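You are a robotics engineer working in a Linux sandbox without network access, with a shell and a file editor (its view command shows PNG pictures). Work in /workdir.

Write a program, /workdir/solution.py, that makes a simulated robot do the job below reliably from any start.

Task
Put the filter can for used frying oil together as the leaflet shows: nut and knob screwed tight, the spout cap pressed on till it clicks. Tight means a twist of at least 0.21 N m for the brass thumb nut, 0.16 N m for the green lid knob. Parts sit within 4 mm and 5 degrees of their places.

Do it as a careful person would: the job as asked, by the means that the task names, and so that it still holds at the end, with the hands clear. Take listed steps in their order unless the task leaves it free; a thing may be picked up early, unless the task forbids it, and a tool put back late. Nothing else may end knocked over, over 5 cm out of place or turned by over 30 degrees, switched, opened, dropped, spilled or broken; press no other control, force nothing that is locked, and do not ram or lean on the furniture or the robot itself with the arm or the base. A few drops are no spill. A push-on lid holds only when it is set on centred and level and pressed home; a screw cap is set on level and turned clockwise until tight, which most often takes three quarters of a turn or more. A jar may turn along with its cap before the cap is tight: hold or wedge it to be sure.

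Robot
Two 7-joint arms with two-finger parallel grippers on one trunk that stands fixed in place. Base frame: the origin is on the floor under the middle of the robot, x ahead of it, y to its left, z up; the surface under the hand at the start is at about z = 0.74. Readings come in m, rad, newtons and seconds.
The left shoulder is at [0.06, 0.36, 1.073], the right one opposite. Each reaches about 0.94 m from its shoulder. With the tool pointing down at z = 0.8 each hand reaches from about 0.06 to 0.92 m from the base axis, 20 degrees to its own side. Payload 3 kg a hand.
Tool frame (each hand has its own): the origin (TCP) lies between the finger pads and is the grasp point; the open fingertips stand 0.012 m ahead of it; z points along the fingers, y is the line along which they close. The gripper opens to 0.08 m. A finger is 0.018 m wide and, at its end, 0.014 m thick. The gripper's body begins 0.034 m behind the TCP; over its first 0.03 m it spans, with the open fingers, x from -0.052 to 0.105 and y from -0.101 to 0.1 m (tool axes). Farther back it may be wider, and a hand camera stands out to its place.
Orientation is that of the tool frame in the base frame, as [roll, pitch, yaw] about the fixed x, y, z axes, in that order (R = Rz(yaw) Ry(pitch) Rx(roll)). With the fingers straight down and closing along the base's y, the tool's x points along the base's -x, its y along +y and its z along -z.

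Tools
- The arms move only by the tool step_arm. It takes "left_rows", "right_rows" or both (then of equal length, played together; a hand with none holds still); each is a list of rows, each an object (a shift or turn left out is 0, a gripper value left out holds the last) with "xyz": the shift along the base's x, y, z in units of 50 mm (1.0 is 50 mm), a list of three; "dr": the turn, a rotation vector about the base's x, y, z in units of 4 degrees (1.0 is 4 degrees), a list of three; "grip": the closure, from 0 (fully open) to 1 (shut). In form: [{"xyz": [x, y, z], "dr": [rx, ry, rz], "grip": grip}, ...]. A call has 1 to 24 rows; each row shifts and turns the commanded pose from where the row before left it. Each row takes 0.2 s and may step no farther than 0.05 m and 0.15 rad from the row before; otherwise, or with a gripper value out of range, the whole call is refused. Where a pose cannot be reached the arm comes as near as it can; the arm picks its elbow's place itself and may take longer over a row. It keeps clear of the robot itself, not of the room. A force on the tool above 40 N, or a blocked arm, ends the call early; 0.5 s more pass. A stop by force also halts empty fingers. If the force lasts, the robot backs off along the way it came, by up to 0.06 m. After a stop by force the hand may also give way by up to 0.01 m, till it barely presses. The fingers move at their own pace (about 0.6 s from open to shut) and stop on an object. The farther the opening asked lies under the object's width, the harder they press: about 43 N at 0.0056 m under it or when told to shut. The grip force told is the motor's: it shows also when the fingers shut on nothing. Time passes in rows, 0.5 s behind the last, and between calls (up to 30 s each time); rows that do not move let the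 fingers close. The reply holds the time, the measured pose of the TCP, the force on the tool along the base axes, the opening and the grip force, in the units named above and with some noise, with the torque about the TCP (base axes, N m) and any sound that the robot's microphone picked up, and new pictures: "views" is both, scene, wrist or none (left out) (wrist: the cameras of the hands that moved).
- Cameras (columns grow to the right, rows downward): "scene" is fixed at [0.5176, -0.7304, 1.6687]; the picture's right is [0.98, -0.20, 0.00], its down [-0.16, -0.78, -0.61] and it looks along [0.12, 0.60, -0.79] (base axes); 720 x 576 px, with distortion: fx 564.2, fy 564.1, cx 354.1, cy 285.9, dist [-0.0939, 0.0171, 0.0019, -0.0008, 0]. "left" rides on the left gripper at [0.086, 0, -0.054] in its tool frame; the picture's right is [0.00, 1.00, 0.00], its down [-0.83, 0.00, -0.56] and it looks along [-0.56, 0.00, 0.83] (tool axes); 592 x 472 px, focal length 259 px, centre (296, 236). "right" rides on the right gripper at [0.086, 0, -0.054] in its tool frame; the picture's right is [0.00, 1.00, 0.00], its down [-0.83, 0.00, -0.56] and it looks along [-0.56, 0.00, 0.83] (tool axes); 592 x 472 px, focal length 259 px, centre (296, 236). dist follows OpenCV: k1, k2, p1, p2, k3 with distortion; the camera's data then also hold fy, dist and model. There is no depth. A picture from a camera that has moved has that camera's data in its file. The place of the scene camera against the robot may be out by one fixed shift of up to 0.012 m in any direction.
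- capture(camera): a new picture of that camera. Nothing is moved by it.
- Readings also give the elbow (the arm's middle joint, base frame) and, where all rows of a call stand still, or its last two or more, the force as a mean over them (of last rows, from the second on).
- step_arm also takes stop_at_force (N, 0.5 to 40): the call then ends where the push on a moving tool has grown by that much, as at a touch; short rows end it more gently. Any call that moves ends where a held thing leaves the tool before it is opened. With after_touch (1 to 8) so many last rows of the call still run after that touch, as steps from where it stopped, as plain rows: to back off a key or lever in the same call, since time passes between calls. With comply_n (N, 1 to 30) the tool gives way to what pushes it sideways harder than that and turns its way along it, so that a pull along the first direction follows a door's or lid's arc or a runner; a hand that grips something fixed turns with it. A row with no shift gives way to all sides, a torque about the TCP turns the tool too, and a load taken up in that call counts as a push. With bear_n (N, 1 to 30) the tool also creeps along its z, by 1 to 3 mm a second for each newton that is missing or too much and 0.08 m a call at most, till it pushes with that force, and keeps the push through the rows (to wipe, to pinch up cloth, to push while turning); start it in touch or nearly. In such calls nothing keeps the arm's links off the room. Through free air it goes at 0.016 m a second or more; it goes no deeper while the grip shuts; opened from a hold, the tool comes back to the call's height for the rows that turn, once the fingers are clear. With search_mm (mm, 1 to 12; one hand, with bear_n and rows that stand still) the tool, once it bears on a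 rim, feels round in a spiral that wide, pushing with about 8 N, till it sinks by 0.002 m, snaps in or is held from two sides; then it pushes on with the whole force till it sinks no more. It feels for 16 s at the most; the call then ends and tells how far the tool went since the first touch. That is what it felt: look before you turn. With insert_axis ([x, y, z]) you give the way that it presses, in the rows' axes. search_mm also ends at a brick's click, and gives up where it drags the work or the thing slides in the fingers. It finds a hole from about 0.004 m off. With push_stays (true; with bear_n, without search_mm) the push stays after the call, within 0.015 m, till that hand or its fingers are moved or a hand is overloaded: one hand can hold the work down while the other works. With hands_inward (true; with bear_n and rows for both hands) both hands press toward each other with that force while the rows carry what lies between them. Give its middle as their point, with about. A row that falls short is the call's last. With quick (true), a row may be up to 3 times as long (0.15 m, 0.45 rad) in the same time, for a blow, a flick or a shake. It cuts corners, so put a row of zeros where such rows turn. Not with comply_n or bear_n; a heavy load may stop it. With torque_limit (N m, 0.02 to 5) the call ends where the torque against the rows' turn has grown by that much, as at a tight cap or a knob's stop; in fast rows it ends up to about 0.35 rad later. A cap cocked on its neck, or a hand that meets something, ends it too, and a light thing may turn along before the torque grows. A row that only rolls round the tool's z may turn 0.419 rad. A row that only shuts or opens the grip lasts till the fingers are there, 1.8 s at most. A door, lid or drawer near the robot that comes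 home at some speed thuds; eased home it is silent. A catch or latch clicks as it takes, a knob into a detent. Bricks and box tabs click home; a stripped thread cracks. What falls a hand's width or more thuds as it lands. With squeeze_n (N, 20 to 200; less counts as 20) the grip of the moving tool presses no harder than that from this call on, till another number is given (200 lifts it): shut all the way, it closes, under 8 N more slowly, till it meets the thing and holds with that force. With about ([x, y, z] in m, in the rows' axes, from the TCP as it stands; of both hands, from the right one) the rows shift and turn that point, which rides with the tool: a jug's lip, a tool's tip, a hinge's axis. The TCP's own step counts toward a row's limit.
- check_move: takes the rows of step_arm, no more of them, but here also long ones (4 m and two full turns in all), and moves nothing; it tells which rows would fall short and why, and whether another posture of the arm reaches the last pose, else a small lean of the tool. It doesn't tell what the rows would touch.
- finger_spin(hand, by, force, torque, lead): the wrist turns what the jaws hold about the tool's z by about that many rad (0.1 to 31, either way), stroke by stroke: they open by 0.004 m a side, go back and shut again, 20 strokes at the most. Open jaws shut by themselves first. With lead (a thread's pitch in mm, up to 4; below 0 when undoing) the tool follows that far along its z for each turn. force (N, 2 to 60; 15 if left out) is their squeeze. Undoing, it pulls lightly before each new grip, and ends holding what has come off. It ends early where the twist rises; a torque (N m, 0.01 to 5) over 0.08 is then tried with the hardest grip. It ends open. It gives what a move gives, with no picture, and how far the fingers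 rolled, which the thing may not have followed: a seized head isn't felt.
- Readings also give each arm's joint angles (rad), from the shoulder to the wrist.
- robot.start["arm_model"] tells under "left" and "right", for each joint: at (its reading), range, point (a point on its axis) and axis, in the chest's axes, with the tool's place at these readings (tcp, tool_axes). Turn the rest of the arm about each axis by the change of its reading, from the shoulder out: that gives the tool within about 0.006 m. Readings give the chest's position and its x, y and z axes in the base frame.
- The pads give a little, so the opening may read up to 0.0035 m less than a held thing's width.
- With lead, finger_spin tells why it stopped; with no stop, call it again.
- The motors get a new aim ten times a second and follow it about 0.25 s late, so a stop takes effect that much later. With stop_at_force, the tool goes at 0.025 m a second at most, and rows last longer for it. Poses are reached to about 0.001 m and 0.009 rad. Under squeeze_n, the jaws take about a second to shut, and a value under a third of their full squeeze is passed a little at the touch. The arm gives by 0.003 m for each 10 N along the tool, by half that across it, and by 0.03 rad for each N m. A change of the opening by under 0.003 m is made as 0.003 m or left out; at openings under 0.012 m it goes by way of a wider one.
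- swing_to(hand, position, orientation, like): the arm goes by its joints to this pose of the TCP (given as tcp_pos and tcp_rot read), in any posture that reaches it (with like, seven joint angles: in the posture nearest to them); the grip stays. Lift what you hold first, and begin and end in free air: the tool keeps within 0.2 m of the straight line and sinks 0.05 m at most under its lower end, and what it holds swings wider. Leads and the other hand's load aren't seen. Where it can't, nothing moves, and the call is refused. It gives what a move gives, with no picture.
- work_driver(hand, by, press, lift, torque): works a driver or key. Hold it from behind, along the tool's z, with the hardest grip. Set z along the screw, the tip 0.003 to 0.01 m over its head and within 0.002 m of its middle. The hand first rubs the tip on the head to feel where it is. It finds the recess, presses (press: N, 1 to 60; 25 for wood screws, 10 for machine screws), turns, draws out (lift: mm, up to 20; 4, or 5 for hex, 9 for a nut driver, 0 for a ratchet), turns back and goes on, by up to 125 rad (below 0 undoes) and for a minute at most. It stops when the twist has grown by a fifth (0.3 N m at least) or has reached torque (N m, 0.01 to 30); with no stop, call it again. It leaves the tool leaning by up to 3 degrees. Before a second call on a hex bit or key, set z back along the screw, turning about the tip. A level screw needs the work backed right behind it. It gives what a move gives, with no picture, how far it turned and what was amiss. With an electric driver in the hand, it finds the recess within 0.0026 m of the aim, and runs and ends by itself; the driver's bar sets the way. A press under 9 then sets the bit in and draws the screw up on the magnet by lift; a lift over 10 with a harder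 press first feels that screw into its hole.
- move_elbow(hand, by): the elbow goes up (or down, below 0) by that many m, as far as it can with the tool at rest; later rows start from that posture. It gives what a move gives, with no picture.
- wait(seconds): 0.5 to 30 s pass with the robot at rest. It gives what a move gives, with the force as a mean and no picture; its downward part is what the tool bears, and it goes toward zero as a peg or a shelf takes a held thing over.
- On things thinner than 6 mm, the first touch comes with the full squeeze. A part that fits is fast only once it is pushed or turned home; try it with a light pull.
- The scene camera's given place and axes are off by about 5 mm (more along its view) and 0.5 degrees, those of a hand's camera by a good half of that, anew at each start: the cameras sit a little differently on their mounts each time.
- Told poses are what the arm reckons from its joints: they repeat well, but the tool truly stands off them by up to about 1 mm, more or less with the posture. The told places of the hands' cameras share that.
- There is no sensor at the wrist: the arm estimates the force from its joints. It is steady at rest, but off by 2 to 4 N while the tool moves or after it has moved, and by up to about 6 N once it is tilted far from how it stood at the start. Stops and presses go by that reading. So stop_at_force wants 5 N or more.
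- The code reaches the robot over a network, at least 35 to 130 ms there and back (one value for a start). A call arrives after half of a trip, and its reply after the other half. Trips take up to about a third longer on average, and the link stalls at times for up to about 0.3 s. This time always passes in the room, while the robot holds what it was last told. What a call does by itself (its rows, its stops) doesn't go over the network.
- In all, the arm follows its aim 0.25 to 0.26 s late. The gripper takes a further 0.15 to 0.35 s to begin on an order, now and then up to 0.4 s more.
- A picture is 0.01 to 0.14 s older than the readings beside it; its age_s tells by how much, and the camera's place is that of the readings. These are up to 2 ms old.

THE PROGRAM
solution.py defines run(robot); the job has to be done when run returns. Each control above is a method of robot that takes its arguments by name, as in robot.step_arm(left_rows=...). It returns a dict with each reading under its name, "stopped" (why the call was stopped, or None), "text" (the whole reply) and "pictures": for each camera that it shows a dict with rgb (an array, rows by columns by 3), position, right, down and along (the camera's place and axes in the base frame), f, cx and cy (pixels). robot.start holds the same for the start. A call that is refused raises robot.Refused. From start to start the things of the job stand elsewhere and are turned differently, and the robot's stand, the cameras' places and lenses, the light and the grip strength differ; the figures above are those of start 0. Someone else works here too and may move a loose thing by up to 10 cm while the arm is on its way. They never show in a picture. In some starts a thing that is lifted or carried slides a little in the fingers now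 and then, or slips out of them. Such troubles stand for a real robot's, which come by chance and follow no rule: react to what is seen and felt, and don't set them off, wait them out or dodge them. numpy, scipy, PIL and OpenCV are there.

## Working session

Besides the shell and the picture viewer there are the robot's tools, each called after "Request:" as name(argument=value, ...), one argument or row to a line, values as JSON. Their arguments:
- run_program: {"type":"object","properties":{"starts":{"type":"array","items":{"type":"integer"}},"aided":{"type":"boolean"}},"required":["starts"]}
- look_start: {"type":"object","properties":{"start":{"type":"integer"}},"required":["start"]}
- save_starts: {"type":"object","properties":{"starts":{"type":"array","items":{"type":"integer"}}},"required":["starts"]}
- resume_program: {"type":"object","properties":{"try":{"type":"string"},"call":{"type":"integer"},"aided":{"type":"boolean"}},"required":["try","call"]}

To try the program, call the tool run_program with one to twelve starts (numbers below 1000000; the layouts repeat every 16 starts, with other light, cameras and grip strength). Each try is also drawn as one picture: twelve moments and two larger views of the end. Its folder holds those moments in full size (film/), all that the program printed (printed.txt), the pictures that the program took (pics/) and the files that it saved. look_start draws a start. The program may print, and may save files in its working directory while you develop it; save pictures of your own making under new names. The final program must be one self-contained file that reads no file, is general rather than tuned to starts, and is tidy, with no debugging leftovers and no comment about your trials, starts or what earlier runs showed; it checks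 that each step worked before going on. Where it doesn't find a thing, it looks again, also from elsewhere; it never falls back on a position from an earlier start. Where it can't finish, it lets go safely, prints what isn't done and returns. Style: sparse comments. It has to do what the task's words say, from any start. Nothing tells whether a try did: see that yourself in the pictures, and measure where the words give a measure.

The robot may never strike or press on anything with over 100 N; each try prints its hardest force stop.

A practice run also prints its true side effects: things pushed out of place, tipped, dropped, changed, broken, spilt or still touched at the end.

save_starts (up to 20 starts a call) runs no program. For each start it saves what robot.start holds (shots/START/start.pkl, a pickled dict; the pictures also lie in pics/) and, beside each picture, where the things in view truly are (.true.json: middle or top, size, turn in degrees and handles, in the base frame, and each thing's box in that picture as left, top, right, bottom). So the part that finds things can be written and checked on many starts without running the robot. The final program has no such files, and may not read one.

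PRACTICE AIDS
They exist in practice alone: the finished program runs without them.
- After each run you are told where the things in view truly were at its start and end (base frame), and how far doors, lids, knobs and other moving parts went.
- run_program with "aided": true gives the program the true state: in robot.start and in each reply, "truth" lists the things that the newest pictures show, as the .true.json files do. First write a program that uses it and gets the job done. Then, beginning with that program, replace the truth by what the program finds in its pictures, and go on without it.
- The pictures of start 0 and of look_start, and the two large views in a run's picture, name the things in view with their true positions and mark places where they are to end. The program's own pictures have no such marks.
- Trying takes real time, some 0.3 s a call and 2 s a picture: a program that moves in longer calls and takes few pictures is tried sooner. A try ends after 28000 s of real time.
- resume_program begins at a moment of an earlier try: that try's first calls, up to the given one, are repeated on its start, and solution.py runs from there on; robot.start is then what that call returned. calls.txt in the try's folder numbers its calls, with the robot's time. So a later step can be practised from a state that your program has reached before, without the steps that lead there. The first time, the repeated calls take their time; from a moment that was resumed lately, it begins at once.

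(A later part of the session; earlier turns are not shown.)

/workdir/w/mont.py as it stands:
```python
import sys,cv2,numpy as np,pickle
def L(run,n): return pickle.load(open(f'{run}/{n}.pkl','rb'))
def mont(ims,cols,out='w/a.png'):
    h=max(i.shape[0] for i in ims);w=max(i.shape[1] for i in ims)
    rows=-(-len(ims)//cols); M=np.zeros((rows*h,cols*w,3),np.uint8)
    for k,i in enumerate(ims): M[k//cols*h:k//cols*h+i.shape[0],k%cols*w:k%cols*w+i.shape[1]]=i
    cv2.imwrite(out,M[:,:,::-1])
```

```bash
cd /workdir && cat src/i_job.py
```

```text
MATES = {BOWL: CAN, CARTRIDGE: BOWL, NUT: BOWL, SIEVE: BOWL, LID: SIEVE, KNOB: LID, CAP: SPOUT}
TIPPED = rot(14 * DEG * Y) @ DOWN
# Where each hand looks from, with which opening: first, and if something is still missing.
STATIONS = [[(0.56, 0.24, 0.08), (0.7, 0.24, 0.04), (0.45, 0.38, 0.06)],
            [(0.42, 0.05, 0.08), (0.62, 0.03, 0.08), (0.66, 0.42, 0.08)]]
LIKE_ENOUGH = 0.52
SLIDES = [vec(x, y, 0) * MM for x in range(-210, 130, 35) for y in range(-90, 100, 30) if x or y]


def held_pose(part, hold, view):
    """The pose in the tool's frame that the hand's camera makes of the held part."""
    view = copy(view)
    view.load = None
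    p, R = view.tool
    give, lean = (2 * MM, (3 if GRIPS[part].reach else 0.5) * MM, 2 * MM), (0.04, 0.15, 0.04)
    return fit(part, hold.out_of(p, R), [view], give=give, lean=lean, axes=R, reaches=(8, 6, 4, 3, 2, 2)).into(p, R)


class Job:
    def __init__(self, robot):
        readings = dict(robot.start)
        self.arms = {name: Arm(robot, name, readings) for name in SIDE}
        self.scene, self.calibrated = Scene(), False
        self.fastened = set()

    def planner(self, part=None, arm=None):
        """A planner that keeps clear of all but the part and, for one arm, of the other hand."""
        clouds = [self.scene.cloud(part)]
        if arm:
            other = self.arms[OTHER[arm.name]]
            clouds.append(other.p + box_points(hand_boxes(other.opening), 5) @ other.R.T)
        return Planner(self.scene, np.vstack(clouds))

    # Getting about

    def travel(self, arm, p, R, within=3 * MM):
        """Goes up, across and down, as high as it takes to pass over everything."""
        planner, boxes = self.planner(arm=arm), hand_boxes(arm.opening, arm.load)
        for level in np.arange(max(arm.p[2], p[2]), 1.25, 0.015):
            stops = [(arm.p, arm.R), (flat(arm.p) + level * UP, arm.R), (flat(p) + level * UP, R)]
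            if planner.tightness(boxes, way(arm.name, stops[1], stops[2], 0.025), 0.01) < np.inf:
                break
        else:
            raise Trouble(f"the {arm.name} hand has no clear way")
        # Below the can's top the hand feels its way down, since things may have been moved.
        safe = self.scene.height() + 0.01 - (box_points(boxes) @ R[2]).min()
        stops.append((flat(p) + np.clip(safe, p[2], level) * UP, R))
        stride = 0.025 if arm.load else 0.04
        arm.follow([pose for a, b in zip(stops, stops[1:]) for pose in way(arm.name, a, b, stride)])
        arm.raise_elbow()
        if arm.p[2] > p[2] + 5 * MM and arm.feel(p - arm.p, 5 * MM, 9):
            arm.shift(0.04 * UP)
            raise Lost(f"something is in the {arm.name} hand's way")
        arm.move(p, R, within)

    def park(self, arm):
        p = vec(0.38, 0.42 * SIDE[arm.name], 1.12)
        if norm(arm.p - p) > 0.02:
            self.travel(arm, p, DOWN, 0.02)

    def use(self, name):
        self.park(self.arms[OTHER[name]])
        return self.arms[name]

    # Looking

    def survey(self, wanted):
        """Looks over the whole table for the can and the loose parts, from more places if need be."""
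        scene, views = self.scene, []
        for stations in STATIONS:
            for name in SIDE:
                arm = self.use(name)
                for x, y, opening in stations:
                    self.travel(arm, vec(x, y * SIDE[name], 1.1), TIPPED, 0.02)
                    if not arm.load:
                        arm.grip(opening)
                    views.append(arm.look())
            if not self.calibrated:
                for arm in self.arms.values():
                    arm.camera.calibrate([view for view in views if view.camera is arm.camera])
                boards = [find_board(views, colour) for colour in ("purple board", "green board")]
                scene.boards, scene.leaflet = [b for b in boards if b is not None], find_leaflet(views)
                self.calibrated = True
            if self.identify(views, wanted):
                return
        raise Lost(f"the {wanted.name if CAN in scene.poses else 'can'} is not to be seen")

    def identify(self, views, wanted):
        """Finds the can and the loose parts; returns whether the can and the wanted part are accounted for."""
        scene, held = self.scene, self.holder() and self.holder().load.part
        for top in [scene.top()] + [wanted] * (not wanted.small and not held):
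            pose = self.search(top, views, [], top.seat)
            if pose is None:
                continue
            scene.poses = {top: pose}
            self.note_can(pose.foot, views)
            for part in sorted(STEPS, key=lambda part: -part.radius):
                # The part whose turn it is may have come to rest on the can.
                for lift in [0, part.seat, scene.top().seat + 0.012] if part is wanted and part.small else [0]:
                    if part not in scene.poses and part is not held:
                        pose = self.search(part, views, scene.others(part), lift)
                        scene.poses.update({part: pose} if pose else {})
            if held or wanted in scene.poses:
                return True
        return False

    def search(self, part, views, others, lift):
        scene, best = self.scene, (LIKE_ENOUGH, None)
        for spot in proposals(part, views, TABLE + max(lift, BOARD / 2), 4):
            taken = any(norm(flat(spot - other.middle(pose))) < 0.8 * other.radius for other, pose in others)
            if (lift or not taken) and scene.beyond_leaflet(spot) < 0.02 and best[0] < 0.72:
                best = max(best, settle(part, spot, views, scene.ground, others, lift), key=lambda b: b[0])
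        return best[1]

    def note_can(self, middle, views):
        scene = self.scene
        covers = [(part, Pose(flat(middle) + (TABLE + part.seat) * UP, UP)) for part in scene.fitted if not part.small]
        scene.spout = find_spout(flat(middle) + TABLE * UP, views, covers)
        scene.put_can(middle)

    def look_at(self, arm, part, pose, slant=0.55):
        """Two close pictures of the part from different sides."""
        planner, views = self.planner(arm=arm), []
        over_can = norm(flat(pose.foot - self.scene.seat(CAN).foot)) < 0.12 and pose.foot[2] > TABLE + 0.05
        lowest = self.scene.height() + 0.02 if over_can or part is CAN else TABLE + 0.06
        for _ in range(2):
            vantage = planner.vantage(arm, part, pose, [view.eye for view in views], lowest, slant)
            if vantage is None:
                raise Trouble(f"the {arm.name} hand cannot get a look at the {part.name}")
            self.travel(arm, *vantage)
            views.append(arm.look())
        return views

    def check_seen(self, part, pose, views):
        others = self.scene.others(part)
        for view in views:
            found = support(part, pose, [view], others)
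            if len(found) > 12 and found.mean() < 0.33:
                raise Lost(f"the {part.name} is not where it was")

    def measure_loose(self, part, views, guess=None):
        """Fits a part that lies about; without a guess it tries all the ways in which it may rest."""
        scene, others = self.scene, self.scene.others(part)
        if guess is None:
            score, guess = settle(part, part.middle(scene.poses[part]), views, scene.ground, others, scene.lift(part))
            if score < LIKE_ENOUGH:
                raise Lost(f"the {part.name} is not where it was")
        pose = levelled(part, fit(part, guess, views, others, give=(0.005, 0.005, 0.003)), views, scene.ground, others)
        self.check_seen(part, pose, views)
        scene.poses[part] = pose
        return pose

    def measure_level(self, part, guess, views):
        """Fits a part of the can that stands level at a known height."""
        scene = self.scene
        pose = shift_to_fit(part, guess, views, scene.others(part), 0.01)
        pose = fit(part, pose, views, scene.others(part), give=(0.005, 0.005, 0.7 * MM), lean=(0.005,) * 3)
        self.check_seen(part, pose, views)
        return pose

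    def measure_mate(self, part, views):
        """Where the part is to go, by what it goes onto."""
        scene, top = self.scene, self.scene.top()
        scene.put_can(shift_to_fit(top, scene.poses[top], views, (), 0.01).foot)
        pose = self.measure_level(top, scene.poses[top], views)
        scene.put_can(pose.foot)
        if part is CAP:
            pose = self.measure_level(SPOUT, scene.seat(SPOUT), views)
            scene.spout = unit(flat(pose.foot - scene.seat(CAN).foot))
        return Pose(flat(pose.at(part.seat + GRIPS[part].meet - MATES[part].seat)) + (TABLE + part.seat) * UP, UP)

    def check_load(self, arm, view):
        """Follows the held part if the picture shows that it has slid in the fingers."""
        part, hold, seen = arm.load
        now = held_pose(part, seen, view)
        if not part.small:
            hold = now
        elif norm(np.cross(part.middle(now) - part.middle(seen), unit(part.middle(seen) - LENS))) > 0.5 * MM:
            turn = swing(seen.axis, now.axis) if between(seen.axis, now.axis) > 3 * DEG else np.eye(3)
            axis = turn @ hold.axis
            hold = Pose(part.middle(hold) + part.middle(now) - part.middle(seen) - axis * part.height / 2, axis)
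        else:
            return
        arm.load = view.load = Load(part, hold, now)

    # Taking up and putting down

    def holder(self):
        return next((arm for arm in self.arms.values() if arm.load), None)

    def plan(self, part):
        plan = self.planner(part).take(part)
        if not plan:
            self.make_room(part)
            raise Lost(f"the can had to be moved for the {part.name}")
        return plan

    def close_in(self, arm, p, R, name):
        """Brings the open fingers round the thing from just behind it, feeling for anything in the way."""
        arm.move(p - 0.03 * R[:, 2], R)
        if arm.feel(p - arm.p, 3 * MM) and norm(arm.p - p) > 2 * MM:
            arm.shift(-HOVER * R[:, 2])
            raise Lost(f"the fingers met something on their way to the {name}")
        arm.move(p, R)

    def clasp(self, arm, width, wide, name):
        arm.grip(0)
        if not max(0.6 * MM, width - 2.5 * MM) < arm.opening < width + 2.5 * MM:
            arm.grip(wide)
            arm.shift(-HOVER * arm.R[:, 2])
            raise Lost(f"the grip on the {name} is wrong")

    def make_room(self, part):
        """Slides the can by its handle to the nearest place at which the part can be taken and put in."""
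        scene, planner = self.scene, self.planner()

        def helpful():
            for shift in sorted(SLIDES, key=norm):
                trial = copy(scene)
                trial.shift_can(shift)
                plan = planner.slide(shift) and Planner(trial, trial.cloud(part)).take(part)
                if plan:
                    yield plan.cost + 20 * norm(shift), shift

        shift = cheapest(islice(helpful(), 6), lambda _: 0)[1]
        if shift is None:
            raise Trouble(f"neither hand can take the {part.name}")
        arm = self.use(planner.slide(shift)[0])
        arm.grip(HANDLE_WIDE)
        views = self.look_at(arm, scene.top(), scene.poses[scene.top()])
        self.note_can(self.measure_level(scene.top(), scene.poses[scene.top()], views).foot, views)
        aim = self.planner().slide(shift)
        if aim is None or aim[0] != arm.name:
            raise Trouble("the can's handle is out of reach")
        _, p, R = aim
        self.travel(arm, p - HOVER * R[:, 2], R)
        self.close_in(arm, p, R, "handle")
        self.clasp(arm, HANDLE_WIDTH, HANDLE_WIDE, "handle")
        arm.feel(shift, 5 * MM, 18)
        scene.shift_can(arm.p - p)
        arm.grip(HANDLE_WIDE)
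        arm.shift(-HOVER * R[:, 2])

    def pick(self, part):
        scene, grip = self.scene, GRIPS[part]
        arm = self.use(self.plan(part).name)
        arm.grip(0.08)
        views = self.look_at(arm, part, scene.poses[part])
        pose = self.measure_loose(part, views)
        if scene.in_place(part):
            return
        _, name, hold, R = self.plan(part)
        arm = self.use(name)
        p, R = tool_pose(hold, pose, R)
        self.travel(arm, p - HOVER * R[:, 2], R)
        arm.grip(grip.wide)
        pose = self.measure_loose(part, views + [arm.look()], pose)
        self.close_in(arm, *tool_pose(hold, pose, R), part.name)
        self.clasp(arm, grip.width, grip.wide, part.name)
        taken = scene.poses.pop(part).into(arm.p, arm.R)
        hold = Pose(vec(taken.foot[0], hold.foot[1], taken.foot[2]), unit(vec(taken.axis[0], hold.axis[1], taken.axis[2])))
        arm.load = Load(part, hold, held_pose(part, hold, arm.look()))
        arm.shift(0.035 * UP, 6 * MM)
        self.check_load(arm, arm.look())

    def put_down(self, arm):
        """Leaves the held part between the arms, upright or as nearly so as the hand can turn it."""
        scene, (part, hold, _) = self.scene, arm.load
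        planner = self.planner(part, arm)
        for spot in scene.free_spots(part)[:30]:
            aim = planner.put_down(arm.name, part, hold, spot)[1]
            if aim:
                break
        else:
            raise Trouble(f"there is no room to put the {part.name} down")
        p, R = aim
        self.travel(arm, p + 0.03 * UP, R)
        arm.feel(-0.04 * UP, 2 * MM)
        arm.shift(0.5 * MM * UP)
        arm.grip(GRIPS[part].wide)
        arm.shift(-0.04 * arm.R[:, 2])
        scene.poses[part] = Pose(spot, UP)

    # Putting in

    def put_in(self, arm):
        """Sets the held part into its place; returns False if it is not held right for that."""
        scene, part = self.scene, arm.load.part
        grip, mate = GRIPS[part], MATES[part]
        if self.planner(part).put_in(arm.name, part, arm.load.hold)[1] is None:
            return False
        views = self.look_at(arm, mate, scene.seat(mate))
        self.check_load(arm, views[-1])
        seat = self.measure_mate(part, views)
        R = self.planner(part).put_in(arm.name, part, arm.load.hold)[1]
        if R is None:
            return False
        above = max(grip.meet + 0.025, (scene.height() + 0.014 - seat.foot[2]) * (part is not CAP))
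        self.travel(arm, *tool_pose(arm.load.hold, Pose(seat.at(above), UP), R))
        if part is CAP:
            self.steady_can(self.arms[OTHER[arm.name]])
        views.append(arm.look())
        self.check_load(arm, views[-1])
        seat = self.measure_mate(part, views)
        if abs(lean_of(arm.load.hold)) > grip.lean + 2 * DEG:
            return False
        arm.sounds.clear()
        self.lower(arm, seat, above)
        if part in THREADS:
            scene.poses[part] = Pose(seat.at(grip.rest), UP)
            self.screw(arm, part)
            return True
        if part is CAP:
            self.press_home(arm)
        elif part is not CARTRIDGE:
            arm.shift(MM * UP)
        arm.grip(grip.wide)
        scene.poses[part] = seat
        arm.shift(0.04 * UP)
        return True

    def lower(self, arm, seat, above):
        """Lowers the held part onto its place, feeling for anything in the way."""
        part, hold, _ = arm.load
        grip = GRIPS[part]

        def aim(height):
            return tool_pose(hold, Pose(seat.at(height), UP), arm.R)

        def height():
            return hold.out_of(arm.p, arm.R).foot[2] - seat.foot[2]

        # The hand cannot follow the cartridge to the bowl's floor: it is let go on the post.
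        lands = part is not CARTRIDGE
        arm.move(*aim(above))
        touched = arm.feel(aim(grip.meet + 4 * MM)[0] - arm.p, 4 * MM)
        if not touched:
            arm.move(*aim(grip.meet + 4 * MM), within=0.25 * MM)
            touched = arm.feel((grip.rest - 8 * MM * lands - height()) * UP)
        short = height() > grip.rest + min(4 * MM, 0.55 * (grip.meet - grip.rest))
        if short or lands and not touched:
            arm.shift((above - height()) * UP)
            raise Trouble(f"the {part.name} {'stops short of' if short else 'does not meet'} its place")

    def grip_screw(self, arm, part, middle, height, yaw):
        """Takes hold of a thumb screw on its thread, from just above."""
        p, R = flat(middle) + (TABLE + part.seat + THREADS[part].held + height) * UP, rot(yaw * UP) @ DOWN
        arm.move(p + 4 * MM * UP, R, 2 * MM, 0.04)
        arm.raise_elbow()
        arm.move(p, R)
        self.clasp(arm, GRIPS[part].width, GRIPS[part].wide, part.name)

    def reach_screw(self, part):
        """Brings an open hand round a thumb screw that is on its thread."""
        _, name, hold, R = self.plan(part)
        arm = self.use(name)
        p, R = tool_pose(hold, self.scene.poses[part], R)
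        arm.grip(GRIPS[part].wide)
        self.travel(arm, p + HOVER * UP, R)
        self.close_in(arm, p + 4 * MM * UP, R, part.name)
        return arm

    def screw(self, arm, part):
        """Turns the part stroke by stroke, pressing so that what is under it stays put, until it is tight."""
        thread, foot = THREADS[part], self.scene.poses[part].foot
        left, twist, tight = foot[2] - TABLE - part.seat, 0, 0
        straight = bearing(foot - shoulder(arm.name)) + SIDE[arm.name] * ROLL_MIDDLE
        for stroke in range(40):
            near = twist > 0.1 or left <= 0
            if not arm.load:
                # Short strokes start crosswise in turn, so that each grip brings the part back to the middle.
                roll = 0.3 + 0.78 * (-1) ** stroke if near else 2.2
                self.grip_screw(arm, part, foot, max(left, 0), straight + roll)
            room = ROLL_SPAN + SIDE[arm.name] * (arm.read("joint angles")[6] - ROLL_MIDDLE) - 0.1
            count, angle = (6, 9 * DEG) if near else (int(np.clip(room / (12 * DEG), 1, 21)), 12 * DEG)
            arm.load = None
            arm.step([row()] * 3 + [row(turn=-angle * UP)] * count, bear_n=thread.press if near else 8)
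            twist = arm.read("ft_torque")[2]
            arm.grip(GRIPS[part].wide)
            twist -= arm.read("ft_torque")[2]
            arm.shift(0.012 * UP)
            left -= count * angle / (2 * np.pi) * thread.lead
            tight += near and twist >= thread.twist
            if tight == 2:
                break
        arm.shift(0.04 * UP)
        self.scene.poses[part] = self.scene.seat(part)
        if tight < 2:
            raise Lost(f"the {part.name} does not get tight")
        self.fastened.add(part)

    def steady_can(self, arm):
        """Bears on the knob with shut fingers, so that the can does not tip under the push on its spout."""
        scene = self.scene
        planner, boxes = self.planner(KNOB, arm), hand_boxes(0)
        knob = scene.seat(KNOB).at(KNOB.height)
        outward, options = unit(flat(knob - shoulder(arm.name))), []
        for yaw, lean in product(SPINS, vec(0, 10, 20, 30) * DEG):
            R = rot(lean * np.cross(outward, UP)) @ rot(yaw * UP) @ DOWN
            p = knob + (0.012 + 0.008 * np.sin(lean)) * UP
            options.append((strain(arm.name, p + 0.02 * UP, R) + 3 * lean, (p, R)))
        aim = cheapest(options, lambda o: planner.tightness(boxes, [o, (o[0] + 0.03 * UP, o[1])], 0.01, 0.03))[1]
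        if aim is None:
            raise Trouble("the other hand cannot steady the can")
        p, R = aim
        arm.grip(0)
        self.travel(arm, p + 0.02 * UP, R, MM)
        if not arm.feel(-0.028 * UP) or abs(arm.p[2] - p[2]) > 6 * MM:
            arm.shift(0.04 * UP)
            raise Lost("the knob is not where it was")
        arm.shift(-4 * MM * UP, 2 * MM)

    def press_home(self, arm):
        """Pushes the cap down in small steps until it clicks."""
        start = arm.read("contact_force")[2]
        for _ in range(12):
            if arm.sounds or arm.read("contact_force")[2] - start > 26:
                break
            arm.step([row(-1.2 * MM * UP), row(), row()])
        arm.step([row(-1.2 * MM * UP), row(), row()])
        if not arm.sounds:
            arm.shift(0.04 * UP)
            raise Trouble("the cap does not click")
        self.fastened.add(CAP)

    def check_fitted(self, arm, part):
        """Looks whether the part sits level and at its height."""
        scene = self.scene
        views = self.look_at(arm, part, scene.poses[part])
        if part.small:
            self.note_can(self.measure_level(scene.top(), scene.poses[scene.top()], views).foot, views)
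        others = scene.others(part)
        pose = shift_to_fit(part, scene.poses[part], views, others, 0.008)
        pose = fit(part, pose, views, others, give=(0.005,) * 3, lean=(0.02 if part.small else 0.1,) * 3)
        self.check_seen(part, pose, views)
        scene.poses[part] = pose
        if not scene.in_place(part) or pose.foot[2] > TABLE + part.seat + 2.5 * MM:
            self.fastened.discard(part)
            raise Trouble(f"the {part.name} does not sit right")
        scene.fitted.append(part)
        scene.put_can(scene.poses[scene.top()].foot)

    def fit_part(self, part):
        scene, arm = self.scene, None
        for _ in range(10):
            if self.holder():
                arm = self.use(self.holder().name)
                if not self.put_in(arm):
                    self.put_down(arm)
            elif not scene.in_place(part):
                self.pick(part)
            elif part in THREADS and part not in self.fastened:
                arm = self.reach_screw(part)
                self.screw(arm, part)
            else:
                return self.check_fitted(self.use(arm.name if arm else self.plan(part).name), part)
        raise Trouble(f"the {part.name} cannot be taken the right way")

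    def centre_lid(self, part):
        """Looks whether the play of the parts has left the lid off the can's axis, and draws it back by its knob."""
        scene = self.scene
        for _ in range(4):
            arm = self.use(self.plan(part).name)
            arm.grip(0.08)
            views = self.look_at(arm, CAN, scene.poses[CAN], 0.9)
            lid = self.measure_level(LID, scene.poses[LID], views)
            scene.put_can(lid.foot)
            can = self.measure_level(CAN, scene.poses[CAN], views)
            off = flat(lid.foot - can.foot)
            if norm(off) < 1.8 * MM:
                return
            arm = self.reach_screw(part)
            yaw = min(bearing(off) + vec(1, -1) * np.pi / 2, key=lambda a: strain(arm.name, arm.p, rot(a * UP) @ DOWN))
            self.grip_screw(arm, part, can.foot, 0, yaw)
            arm.grip(GRIPS[part].wide)
            arm.shift(0.04 * UP)
            scene.put_can(can.foot)
        raise Trouble("the lid does not stay in the middle")

    def persist(self, step, part):
        """Tries the step a few times, looking anew when something is lost; returns whether it worked."""
        lost = part not in self.scene.poses
        for _ in range(6):
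            try:
                if lost:
                    self.survey(part)
                step(part)
                return True
            except Trouble as trouble:
                print(f"{part.name}: {trouble}")
                lost = isinstance(trouble, Lost)
        return False

    def withdraw(self):
        for arm in sorted(self.arms.values(), key=lambda arm: not arm.load):
            try:
                if arm.load:
                    self.put_down(self.use(arm.name))
                self.park(arm)
            except Trouble as trouble:
                print(f"{arm.name} hand: {trouble}")


def run(robot):
    job = Job(robot)
    done = all(job.persist(job.fit_part, part) for part in STEPS) and job.persist(job.centre_lid, KNOB)
    job.withdraw()
    left = [part.name for part in STEPS if part not in job.scene.fitted] or ["centring the lid"]
    print("The can is put together." if done else "Not done: " + ", ".join(left))
```

```bash
cd /workdir && cat w/debug.py w/resume.py w/dbg.py w/scenes.py w/build.py w/ed.py; ls w runs
```

```text
import pickle, traceback, time as _time
np.set_printoptions(precision=1, suppress=True, linewidth=220, legacy='1.25')
_N = {'cream oil can': CAN, 'filter bowl': BOWL, 'filter cartridge': CARTRIDGE, 'mesh sieve': SIEVE, 'oil can lid': LID,
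      'brass thumb nut': NUT, 'green lid knob': KNOB, 'spout cap': CAP}
_T, _LOG, _S = {}, [], {'t': 0, 'tag': '', 'calls': 0, 't0': _time.time()}
def _p(*a):
    with open('dbg.txt', 'a') as f: print(f"[{_S['t']:.0f} c{_S['calls']} v{len(_LOG)} r{_time.time() - _S['t0']:.0f}]", *a, file=f)
def _mm(v): return np.round(np.asarray(v) * 1000, 1)
def _err(part, pose):
    t = _T.get(part)
    if not t: return f'at {_mm(part.middle(pose))} tilt {pose.tilt()/DEG:.1f}'
    return f"err {_mm(part.middle(pose) - t['centre'])} tilt {pose.tilt()/DEG:.1f}/{t['tilt']}"
def _wrap(cls, name, after=None, before=None):
    if not hasattr(cls, name): return
    old = getattr(cls, name)
    def new(self, *a, **k):
        if before: before(self, *a, **k)
        r = old(self, *a, **k)
        if after: after(self, r, *a, **k)
        return r
    setattr(cls, name, new)
class _Robot:
    def __init__(s, r): s.r, s.start, s.Refused = r, r.start, r.Refused
    def __getattr__(s, n):
        def f(**k):
            r = getattr(s.r, n)(**k); _S['calls'] += 1; _S['t'] = r.get('t', _S['t'])
            _S['ey'] = max(_S.get('ey', 0), r['left_elbow'][1]) if 'left_elbow' in r else _S.get('ey', 0)
            st = r.get('stopped')
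            if st and 'changed by as much' not in st: _p('STOP', st[:150])
            for l in r['text'].splitlines():
                if l.startswith('heard') or not l.startswith(('t:', 'left', 'right', 'chest', 'stop', 'truth', 'picture')): _p('  >>', l[:160])
            return r
        return f
def _look(arm, view, *a):
    now = {_N[t['name']]: t for t in arm.readings.get('truth') or [] if t['name'] in _N}
    for part, t in now.items():
        if part in _T and norm(np.array(t['centre']) - _T[part]['centre']) > .012 and not (arm.load and arm.load.part is part):
            if _S.get('held') is not part and (part is CAN or part not in _S['job'].scene.fitted): _p('  MOVED', part.name, _T[part]['centre'], '->', t['centre'], 'tilt', t['tilt'], 'yaw', _T[part]['yaw'], t['yaw'])
    if arm.load: _S['held'] = arm.load.part
    _T.update(now)
    _LOG.append(dict(hand=arm.name, p=arm.p, R=arm.R, opening=arm.opening, tag=_S['tag'], truth={k.name: v for k, v in now.items()},
                     load=arm.load and (arm.load.part.name, tuple(arm.load.hold), tuple(arm.load.seen)), t=_S['t'], f=arm.camera.f, centre=arm.camera.centre,
                     poses={k.name: tuple(v) for k, v in _S['job'].scene.poses.items()}, fitted=[q.name for q in _S['job'].scene.fitted], spout=_S['job'].scene.spout))
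_wrap(Arm, 'look', _look)
def _tag(name):
    def f(self, *a, **k):
        _S['tag'] = name + ' ' + ' '.join(x.name for x in a if isinstance(x, (Part, Arm))); _p(_S['tag'].upper())
    return f
for _n in ('survey', 'pick', 'put_down', 'put_in', 'check_fitted', 'steady_can', 'make_room', 'centre_lid', 'reach_screw'): _wrap(Job, _n, before=_tag(_n))
_wrap(Job, '__init__', lambda j, r, *a: _S.update(job=j))
_wrap(Camera, 'calibrate', lambda c, r, v: _p('  calib', round(r, 2), _mm(c.shift[:3]), c.shift[3:] / DEG))
_wrap(Job, 'identify', lambda j, r, *a: _p('  ', ' | '.join(f'{q.name} {_err(q, ps)}' for q, ps in j.scene.poses.items() if q not in j.scene.fitted or q is j.scene.top())))
_wrap(Job, 'plan', lambda j, r, part: r and _p('  plan', r.name, f'lean {lean_of(r.hold)/DEG:.0f} cost {r.cost:.1f}'))
_wrap(Job, 'measure_loose', lambda j, r, part, views, *a: _p('  loose', _err(part, r), 'q', [round(quality(part, r, [v], j.scene.others(part)), 2) for v in views]))
_wrap(Job, 'measure_level', lambda j, r, part, g, views: _p('  level', part.name, _mm(r.foot), _err(part, r), 'q', [round(quality(part, r, [v], j.scene.others(part)), 2) for v in views]))
_wrap(Job, 'note_can', lambda j, r, *a: _p('  spout', round(bearing(j.scene.spout) / DEG), CAN in _T and _T[CAN]['yaw'] + 180))
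_wrap(Job, 'clasp', lambda j, r, arm, *a: a[-1] == 'handle' and _p('  clasp', _mm(arm.opening)))
def _load(j, r, arm, view):
    if not arm.load: return
    part, hold, seen = arm.load; t = _T.get(part)
    v = copy(view); v.load = None
    true = t and _mm((np.array(t['centre']) - arm.p) @ arm.R)
    _p('  load', 'hold', _mm(part.middle(hold)), f'{lean_of(hold)/DEG:.1f}', 'seen', _mm(part.middle(seen)), f'{lean_of(seen)/DEG:.1f}', 'true', true,
       f"tilt {hold.out_of(arm.p, arm.R).tilt()/DEG:.1f}/{t and t['tilt']}", 'q', round(quality(part, seen.out_of(*v.tool), [v]), 2), 'op', _mm(arm.opening), 'F', arm.read('grip_force'))
_wrap(Job, 'check_load', _load)
_wrap(Job, 'lower', lambda j, r, arm, seat, *a: _p('  lowered to', _mm(arm.load.hold.out_of(arm.p, arm.R).foot - seat.foot), 'F', arm.read('contact_force')))
def _step(arm, r, rows, **k):
    if 'bear_n' in k: _S['tz'] = arm.read('ft_torque')[2]; _S['sp'] = 'L' if len(rows) > 9 else 's'
    elif 'tz' in _S: _S.setdefault('tw', []).append('%s%.2f' % (_S['sp'], _S.pop('tz') - arm.read('ft_torque')[2]))
    if rows[0].get('grip') == 1: _S['op'] = arm.opening
    if arm.load: _S['op'] = arm.opening
_wrap(Arm, 'step', _step)
_wrap(Job, 'screw', lambda j, r, *a: _p('  strokes', *_S.pop('tw', [])))
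_wrap(Job, 'press_home', lambda j, r, arm: _p('  pressed', _mm(arm.p), arm.read('contact_force'), j.arms[OTHER[arm.name]].read('contact_force')))
def _rel(q):
    if q not in _T or CAN not in _T: return q.name
    s = heading(np.radians(_T[CAN]['yaw'] + 180.))
    return f"{q.name} {_mm(np.array(_T[q]['centre']) - _T[CAN]['centre'] - (.0013 + SPOUT_REACH * (q is CAP)) * s - (q.seat + q.height / 2 - .055) * UP)} {_T[q]['tilt']}"
_wrap(Job, 'check_fitted', lambda j, r, arm, part: _p('  FITTED', _rel(part)))
_oi = Trouble.__init__
def _ti(self, *a):
    _oi(self, *a); _p('!!', type(self).__name__, *a, [f.name for f in traceback.extract_stack()[-6:-1] if f.name != 'new'], 'op', _mm(_S.get('op', 0)), *_S.pop('tw', []))
Trouble.__init__ = _ti
_run = run
def _finish():
    job = _S['job']
    _p('END', ' | '.join(_rel(q) for q in STEPS), 'cpu', round(_time.process_time()), 'elbow y max', _S.get('ey'))
    pickle.dump(dict(log=_LOG, cams={n: (a.camera.shift, a.camera.grey) for n, a in job.arms.items()}, boards=job.scene.boards, leaflet=job.scene.leaflet), open('dbg.pkl', 'wb'))
def run(robot):
    try:
        _run(_Robot(robot))
    except Exception:
        print('CRASH'); _p(traceback.format_exc())
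    _finish()
_PARTS = {p.name: p for p in STEPS + [CAN, SPOUT]}
def restore(robot, run, v):
    d = pickle.load(open(f'/workdir/runs/{run}/dbg.pkl', 'rb')); e = d['log'][min(v, len(d['log']) - 1)]
    r = _Robot(robot); r.start = dict(robot.start)
    f = {x['hand']: x for x in d['log']}
    r.start['pictures'] = {h: dict(f=f[h]['f'], cx=f[h]['centre'][0] + .5, cy=f[h]['centre'][1] + .5, rgb=np.zeros((472, 592, 3))) for h in SIDE}
    job = Job(r); sc = job.scene; job.calibrated = True
    for h in SIDE: job.arms[h].camera.shift, job.arms[h].camera.grey = d['cams'][h]
    sc.boards, sc.leaflet, sc.spout = d['boards'], d['leaflet'], e['spout']
    sc.poses = {_PARTS[k]: Pose(*p) for k, p in e['poses'].items()}; sc.fitted = [_PARTS[k] for k in e['fitted']]
    job.fastened = set(sc.fitted) & {NUT, KNOB, CAP}
    if e['load'] and job.arms[e['hand']].opening < .06 and job.arms[e['hand']].read('grip_force') > 10:
        job.arms[e['hand']].load = Load(_PARTS[e['load'][0]], Pose(*e['load'][1]), Pose(*e['load'][2]))
    return job
def resumed(body):
    def run(robot):
        try: body(robot)
        except Exception: print('CRASH'); _p(traceback.format_exc())
        _finish()
    return run
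def go_on(job):
    done = all(job.persist(job.fit_part, part) for part in STEPS if part not in job.scene.fitted) and job.persist(job.centre_lid, KNOB)
    job.withdraw(); print('done', done)
from off import *
import os
PARTS={p.name:p for p in STEPS+[CAN,SPOUT]}
def load(run):
    d=pickle.load(open(f'/workdir/runs/{run}/dbg.pkl','rb'))
    files=[f for f in sorted(glob.glob(f'/workdir/runs/{run}/pics/*.png'),key=lambda f:int(os.path.basename(f).split('_')[0])) if not os.path.basename(f).startswith('000')]
    assert len(files)==len(d['log']),(len(files),len(d['log']))
    cams={}
    class L:
        def __len__(s): return len(files)
        def __getitem__(s,i):
            e=d['log'][i]; rgb=cv2.imread(files[i])[...,::-1].copy(); h=e['hand']
            if h not in cams:
                cams[h]=Camera(dict(f=e['f'],cx=e['centre'][0]+.5,cy=e['centre'][1]+.5,rgb=rgb)); cams[h].shift,cams[h].grey=d['cams'][h]
            ld=e['load'] and Load(PARTS[e['load'][0]],Pose(*e['load'][1]),Pose(*e['load'][2]))
            v=View(rgb,cams[h],e['p'],e['R'],e['opening'],ld); v.rgb=rgb; v.e=e
            sc=Scene(); sc.boards,sc.leaflet,sc.spout=d['boards'],d['leaflet'],e['spout']; sc.poses={PARTS[k]:Pose(*p) for k,p in e['poses'].items()}; sc.fitted=[PARTS[k] for k in e['fitted']]; v.scene=sc
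            return v
    return L(),d
def sheet(ims,cols,path='/workdir/w/a.png'):
    ims=list(ims)
    while len(ims)%cols: ims.append(np.zeros_like(ims[0]))
    cv2.imwrite(path,np.vstack([np.hstack(ims[i:i+cols]) for i in range(0,len(ims),cols)])[...,::-1])
from off import *
import os
def build():
    out={}
    for f in RUNS:
        V,T,cams,q=loadrun(f)
        sc=Scene(); views=V['survey']+V['park']
        sc.boards=[find_board(views,c) for c in ("purple board","green board")]; sc.leaflet=find_leaflet(views)
        for part,t in T.items():
            sc.poses[part]=settle(part,np.array(t['centre']),V.get(part,views),sc.ground)[1]
        sc.spout=find_spout(flat(sc.poses[CAN].foot)+TABLE*UP,views,sc.others(None))
        out[int(f.split('/')[-2][9:])]=dict(boards=sc.boards,leaflet=sc.leaflet,spout=sc.spout,poses={k.name:tuple(v) for k,v in sc.poses.items()})
    pickle.dump(out,open('/workdir/w/scenes.pkl','wb'))
if not os.path.exists('/workdir/w/scenes.pkl'): build()
PARTS={p.name:p for p in STEPS+[CAN,SPOUT]}
SC=pickle.load(open('/workdir/w/scenes.pkl','rb'))
def scene(k,upto=None):
    d=SC[k]; sc=Scene(); sc.boards,sc.leaflet,sc.spout=d['boards'],d['leaflet'],d['spout']
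    sc.poses={PARTS[n]:Pose(*p) for n,p in d['poses'].items()}
    for part in STEPS[:STEPS.index(upto)] if upto else []:
        sc.fitted.append(part); sc.put_can(sc.poses[CAN].foot)
    return sc
import glob,sys
def source(upto='z'):
    return '\n\n'.join(open(f).read() for f in sorted(glob.glob('/workdir/src/*.py')) if f.split('/')[-1][0]<=upto)
if __name__=='__main__':
    s=source()
    for f in sys.argv[1:]: s+='\n\n'+open(f).read()
    open('/workdir/solution.py','w').write(s)
def sub(f,a,b):
    f='/workdir/src/'+f if not f.startswith('/') else f
    s=open(f).read(); assert s.count(a)==1,(f,a,s.count(a)); open(f,'w').write(s.replace(a,b))
runs:
002_start4
003_start4
004_start4
005_start4
006_start4
007_start4
008_start4
009_start4
010_start4
011_start4
012_start4
013_start4
014_start4
015_start0
015_start1
015_start4
017_start2
018_start0
018_start1
018_start10
018_start12
018_start13
018_start14
018_start15
018_start3
018_start5
018_start7
018_start8
019_start14
019_start3
019_start4
020_start4
021_start3
022_start0
022_start2
022_start3
023_start2
024_start0
025_start0

w:
a.png
b.png
build.py
bundle.pkl
bundle.py
cal1.py
cal4L.npy
cal4R.npy
collect.py
dbg.py
debug.py
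ed.py
fing.pkl
fing2.py
fingfit.py
fz.py
geo.py
lib0.py
mont.py
off.py
ov1.py
ov2.py
ov3.py
ov4.py
plantest.py
poses.pkl
resume.py
sc0.png
sc1.png
sc2.png
sc3.png
scenes.pkl
scenes.py
src_ctx3
t.py
x.py
```

```bash
cd /workdir && python w/build.py && cat w/off.py && cat runs/022_start2/dbg.txt | tail -60 && ls runs/022_start2 && ls shots 2>/dev/null
```

```text
import sys,glob,pickle,time
sys.path.insert(0,'/workdir/w')
from build import source
from mont import mont
exec(compile(source(),'sol','exec'))
np.set_printoptions(precision=2,suppress=True,linewidth=220)
NAMES={'cream oil can':CAN,'filter bowl':BOWL,'filter cartridge':CARTRIDGE,'mesh sieve':SIEVE,'oil can lid':LID,'brass thumb nut':NUT,'green lid knob':KNOB,'spout cap':CAP}
def mkview(r,h,cam):
    v=View(r['pictures'][h]['rgb'],cam,np.array(r[h+'_tcp_pos']),Rotation.from_euler('xyz',r[h+'_tcp_rot']).as_matrix(),r[h+'_opening'] or -.00205); v.rgb=r['pictures'][h]['rgb']; return v
def loadrun(f):
    log=pickle.load(open(f,'rb')); cams={h:Camera(log[0][1]['pictures'][h]) for h in SIDE}; V={}; T={}
    for tag,r in log:
        for h in r['pictures']: V.setdefault(tag,[]).append(mkview(r,h,cams[h]))
        for t in r['truth']:
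            if t['name'] in NAMES and (tag==t['name'] or t['name'] not in V): T[NAMES[t['name']]]=t
    q={h:cams[h].calibrate([v for v in V['survey']+V['park'] if v.camera is cams[h]]) for h in SIDE}
    for vs in V.values():
        for v in vs: v.mount(v.camera.shift)
    return {NAMES.get(k,k):v for k,v in V.items()},T,cams,q
def draw(part,pose,v,size=300,others=(),half=None,extra=()):
    c=v.pixel(part.middle(pose)); half=half or 1.35*max(part.radius,part.height*.7)*v.f/norm(part.middle(pose)-v.eye)+4; z=size/2/half
    M=np.array([[z,0,-(c[0]-half)*z],[0,z,-(c[1]-half)*z]])
    im=cv2.warpAffine(v.rgb,M,(size,size),flags=cv2.INTER_CUBIC)
    for pt,ps in ((part,pose),)+tuple(extra):
        for q in v.pixel(seen_contour(pt,ps,v,others)[0])@M[:,:2].T+M[:,2]:
            cv2.circle(im,(int(q[0]*8),int(q[1]*8)),9,(255,0,0),-1,cv2.LINE_AA,3)
    return np.ascontiguousarray(im[::-1,::-1])
RUNS=sorted(glob.glob('/workdir/runs/01[78]_*/log.pkl'))
[694 c353 v55] CHECK_FITTED RIGHT SIEVE
[703 c357 v57]   FITTED sieve [ 1.1 -0.3 -0.5] 0
[703 c357 v57] PICK LID
[703 c357 v57]   plan right lean 0 cost 0.0
[716 c363 v59]   loose err [ 0.2 -0.3 -0.4] tilt 0.5/0 q [0.82, 0.82]
[716 c363 v59]   plan right lean 0 cost 0.0
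[726 c367 v60]   loose err [ 0.4 -0.1 -0.6] tilt 0.2/0 q [0.81, 0.79, 0.79]
[741 c380 v62]   load hold [-0.1 -0.  11.4] 0.0 seen [-0.1 -0.  11.4] 0.0 true [-0.1  0.  10.4] tilt 0.2/0 q 0.69 op 25.1 F 44.8
[741 c380 v62] PUT_IN RIGHT
[759 c386 v64]   load hold [ 0.   0.  11.3] 0.2 seen [ 0.   0.  11.3] 0.2 true [-0.2 -0.  10.1] tilt 0.3/0 q 0.71 op 25.1 F 45.0
[759 c386 v64]   level sieve [670.2 -75.8 876.3] err [-0.8 -0.8  0.8] tilt 0.2/0 q [0.74, 0.82]
[765 c388 v65]   load hold [-0.1  0.  11.3] 0.0 seen [-0.1  0.  11.3] 0.0 true [-1.  -0.2  9.9] tilt 0.1/0 q 0.75 op 25.1 F 45.0
[765 c388 v65]   level sieve [670.4 -75.7 876.1] err [-0.7 -0.6  0.6] tilt 0.3/0 q [0.75, 0.79, 0.73]
[775 c395 v65]   lowered to [ 0.5  0.3 -1.2] F [-1.1  0.   0.7]
[778 c398 v65] CHECK_FITTED RIGHT LID
[786 c402 v67]   FITTED lid [ 1.1 -0.3 -0.5] 0
[786 c402 v67] PICK KNOB
[786 c402 v67]   plan right lean -30 cost 5.1
[807 c410 v69]   loose err [-0.9  0.3  0.4] tilt 77.1/76 q [0.55, 0.6]
[807 c410 v69]   plan right lean -30 cost 4.5
[816 c414 v70]   loose err [-0.8  0.3  0.1] tilt 80.8/76 q [0.58, 0.57, 0.59]
[829 c425 v72]   load hold [3.9 0.  4.7] -30.1 seen [7.2 0.2 2.5] -29.4 true [3.9 0.  4.9] tilt 80.8/76 q 0.56 op 30.8 F 44.5
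[829 c425 v72] PUT_IN RIGHT
[829 c425 v72] PUT_DOWN RIGHT
[852 c432 v72] PICK KNOB
[852 c432 v72]   plan right lean 0 cost 1.7
[867 c439 v74]   loose err [-0.2 -0.1 -0. ] tilt 0.0/0 q [0.62, 0.62]
[867 c439 v74]   plan right lean 0 cost 1.7
[876 c443 v75]   loose err [-0.1 -0.1 -0. ] tilt 0.0/0 q [0.62, 0.62, 0.59]
[891 c456 v77]   load hold [-0.2  0.   8.5] 0.2 seen [ 1.4 -0.1  7.1] 0.1 true [-1.   0.1  8.5] tilt 0.2/0 q 0.5 op 30.6 F 45.5
[891 c456 v77] PUT_IN RIGHT
[904 c461 v79]   load hold [-0.2  0.   8.5] 0.2 seen [ 1.4 -0.1  7.1] 0.1 true [-0.2  0.5  8.4] tilt 0.5/1 q 0.49 op 30.6 F 44.9
[904 c461 v79]   level lid [670.1 -76.  895.8] err [-1.  -1.   0.3] tilt 0.3/0 q [0.86, 0.63]
[915 c464 v80]   load hold [-0.2  0.   8.5] 0.2 seen [ 1.4 -0.1  7.1] 0.1 true [-0.  -1.1  8.6] tilt 0.2/0 q 0.48 op 30.6 F 45.6
[915 c464 v80]   level lid [670.3 -75.9 895.4] err [-0.8 -0.9 -0.1] tilt 0.1/0 q [0.84, 0.62, 0.76]
[924 c471 v80]   lowered to [-0.3  0.1  3.3] F [-0.9 -0.9  1.8]
[1045 c533 v80]   strokes L0.07 L0.06 L-0.06 L-0.08 L0.16 s0.50 s0.30
[1045 c533 v80] CHECK_FITTED RIGHT KNOB
[1052 c537 v82]   level lid [671.  -77.8 895.5] err [-0.  -0.8  0. ] tilt 0.1/0 q [0.85, 0.75]
[1052 c537 v82]   spout 94 93.0
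[1052 c537 v82]   FITTED knob [ 1.1 -2.3  0. ] 0
[1052 c537 v82] PICK CAP
[1052 c537 v82] MAKE_ROOM CAP
[1052 c537 v82] !! Trouble neither hand can take the cap ['pick', 'plan', 'make_room'] op 30.6
[1052 c537 v82] PICK CAP
[1052 c537 v82] MAKE_ROOM CAP
[1052 c537 v82] !! Trouble neither hand can take the cap ['pick', 'plan', 'make_room'] op 30.6
[1052 c537 v82] PICK CAP
[1052 c537 v82] MAKE_ROOM CAP
[1052 c537 v82] !! Trouble neither hand can take the cap ['pick', 'plan', 'make_room'] op 30.6
[1052 c537 v82] PICK CAP
[1052 c537 v82] MAKE_ROOM CAP
[1052 c537 v82] !! Trouble neither hand can take the cap ['pick', 'plan', 'make_room'] op 30.6
[1052 c537 v82] PICK CAP
[1052 c537 v82] MAKE_ROOM CAP
[1052 c537 v82] !! Trouble neither hand can take the cap ['pick', 'plan', 'make_room'] op 30.6
[1052 c537 v82] PICK CAP
[1052 c537 v82] MAKE_ROOM CAP
[1052 c537 v82] !! Trouble neither hand can take the cap ['pick', 'plan', 'make_room'] op 30.6
[1087 c538 v82] END bowl [ 1.1 -0.3 -0. ] 0 | cartridge [ 1.1 -1.3 -0. ] 0 | nut [ 1.1 -0.3 -0. ] 0 | sieve [ 2.1 -2.3 -0.5] 0 | lid [ 1.1 -2.3 -0.5] 0 | knob [ 1.1 -2.3  0. ] 0 | cap [ -99.4 -256.7  -94. ] 89 cpu 652
calls.txt
dbg.pkl
dbg.txt
film
film.png
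pics
printed.txt
solution.py
0
1
10
11
12
13
14
15
16
17
18
19
2
20
21
22
23
24
25
26
27
28
29
3
30
31
32
33
34
35
4
5
6
7
8
9
```

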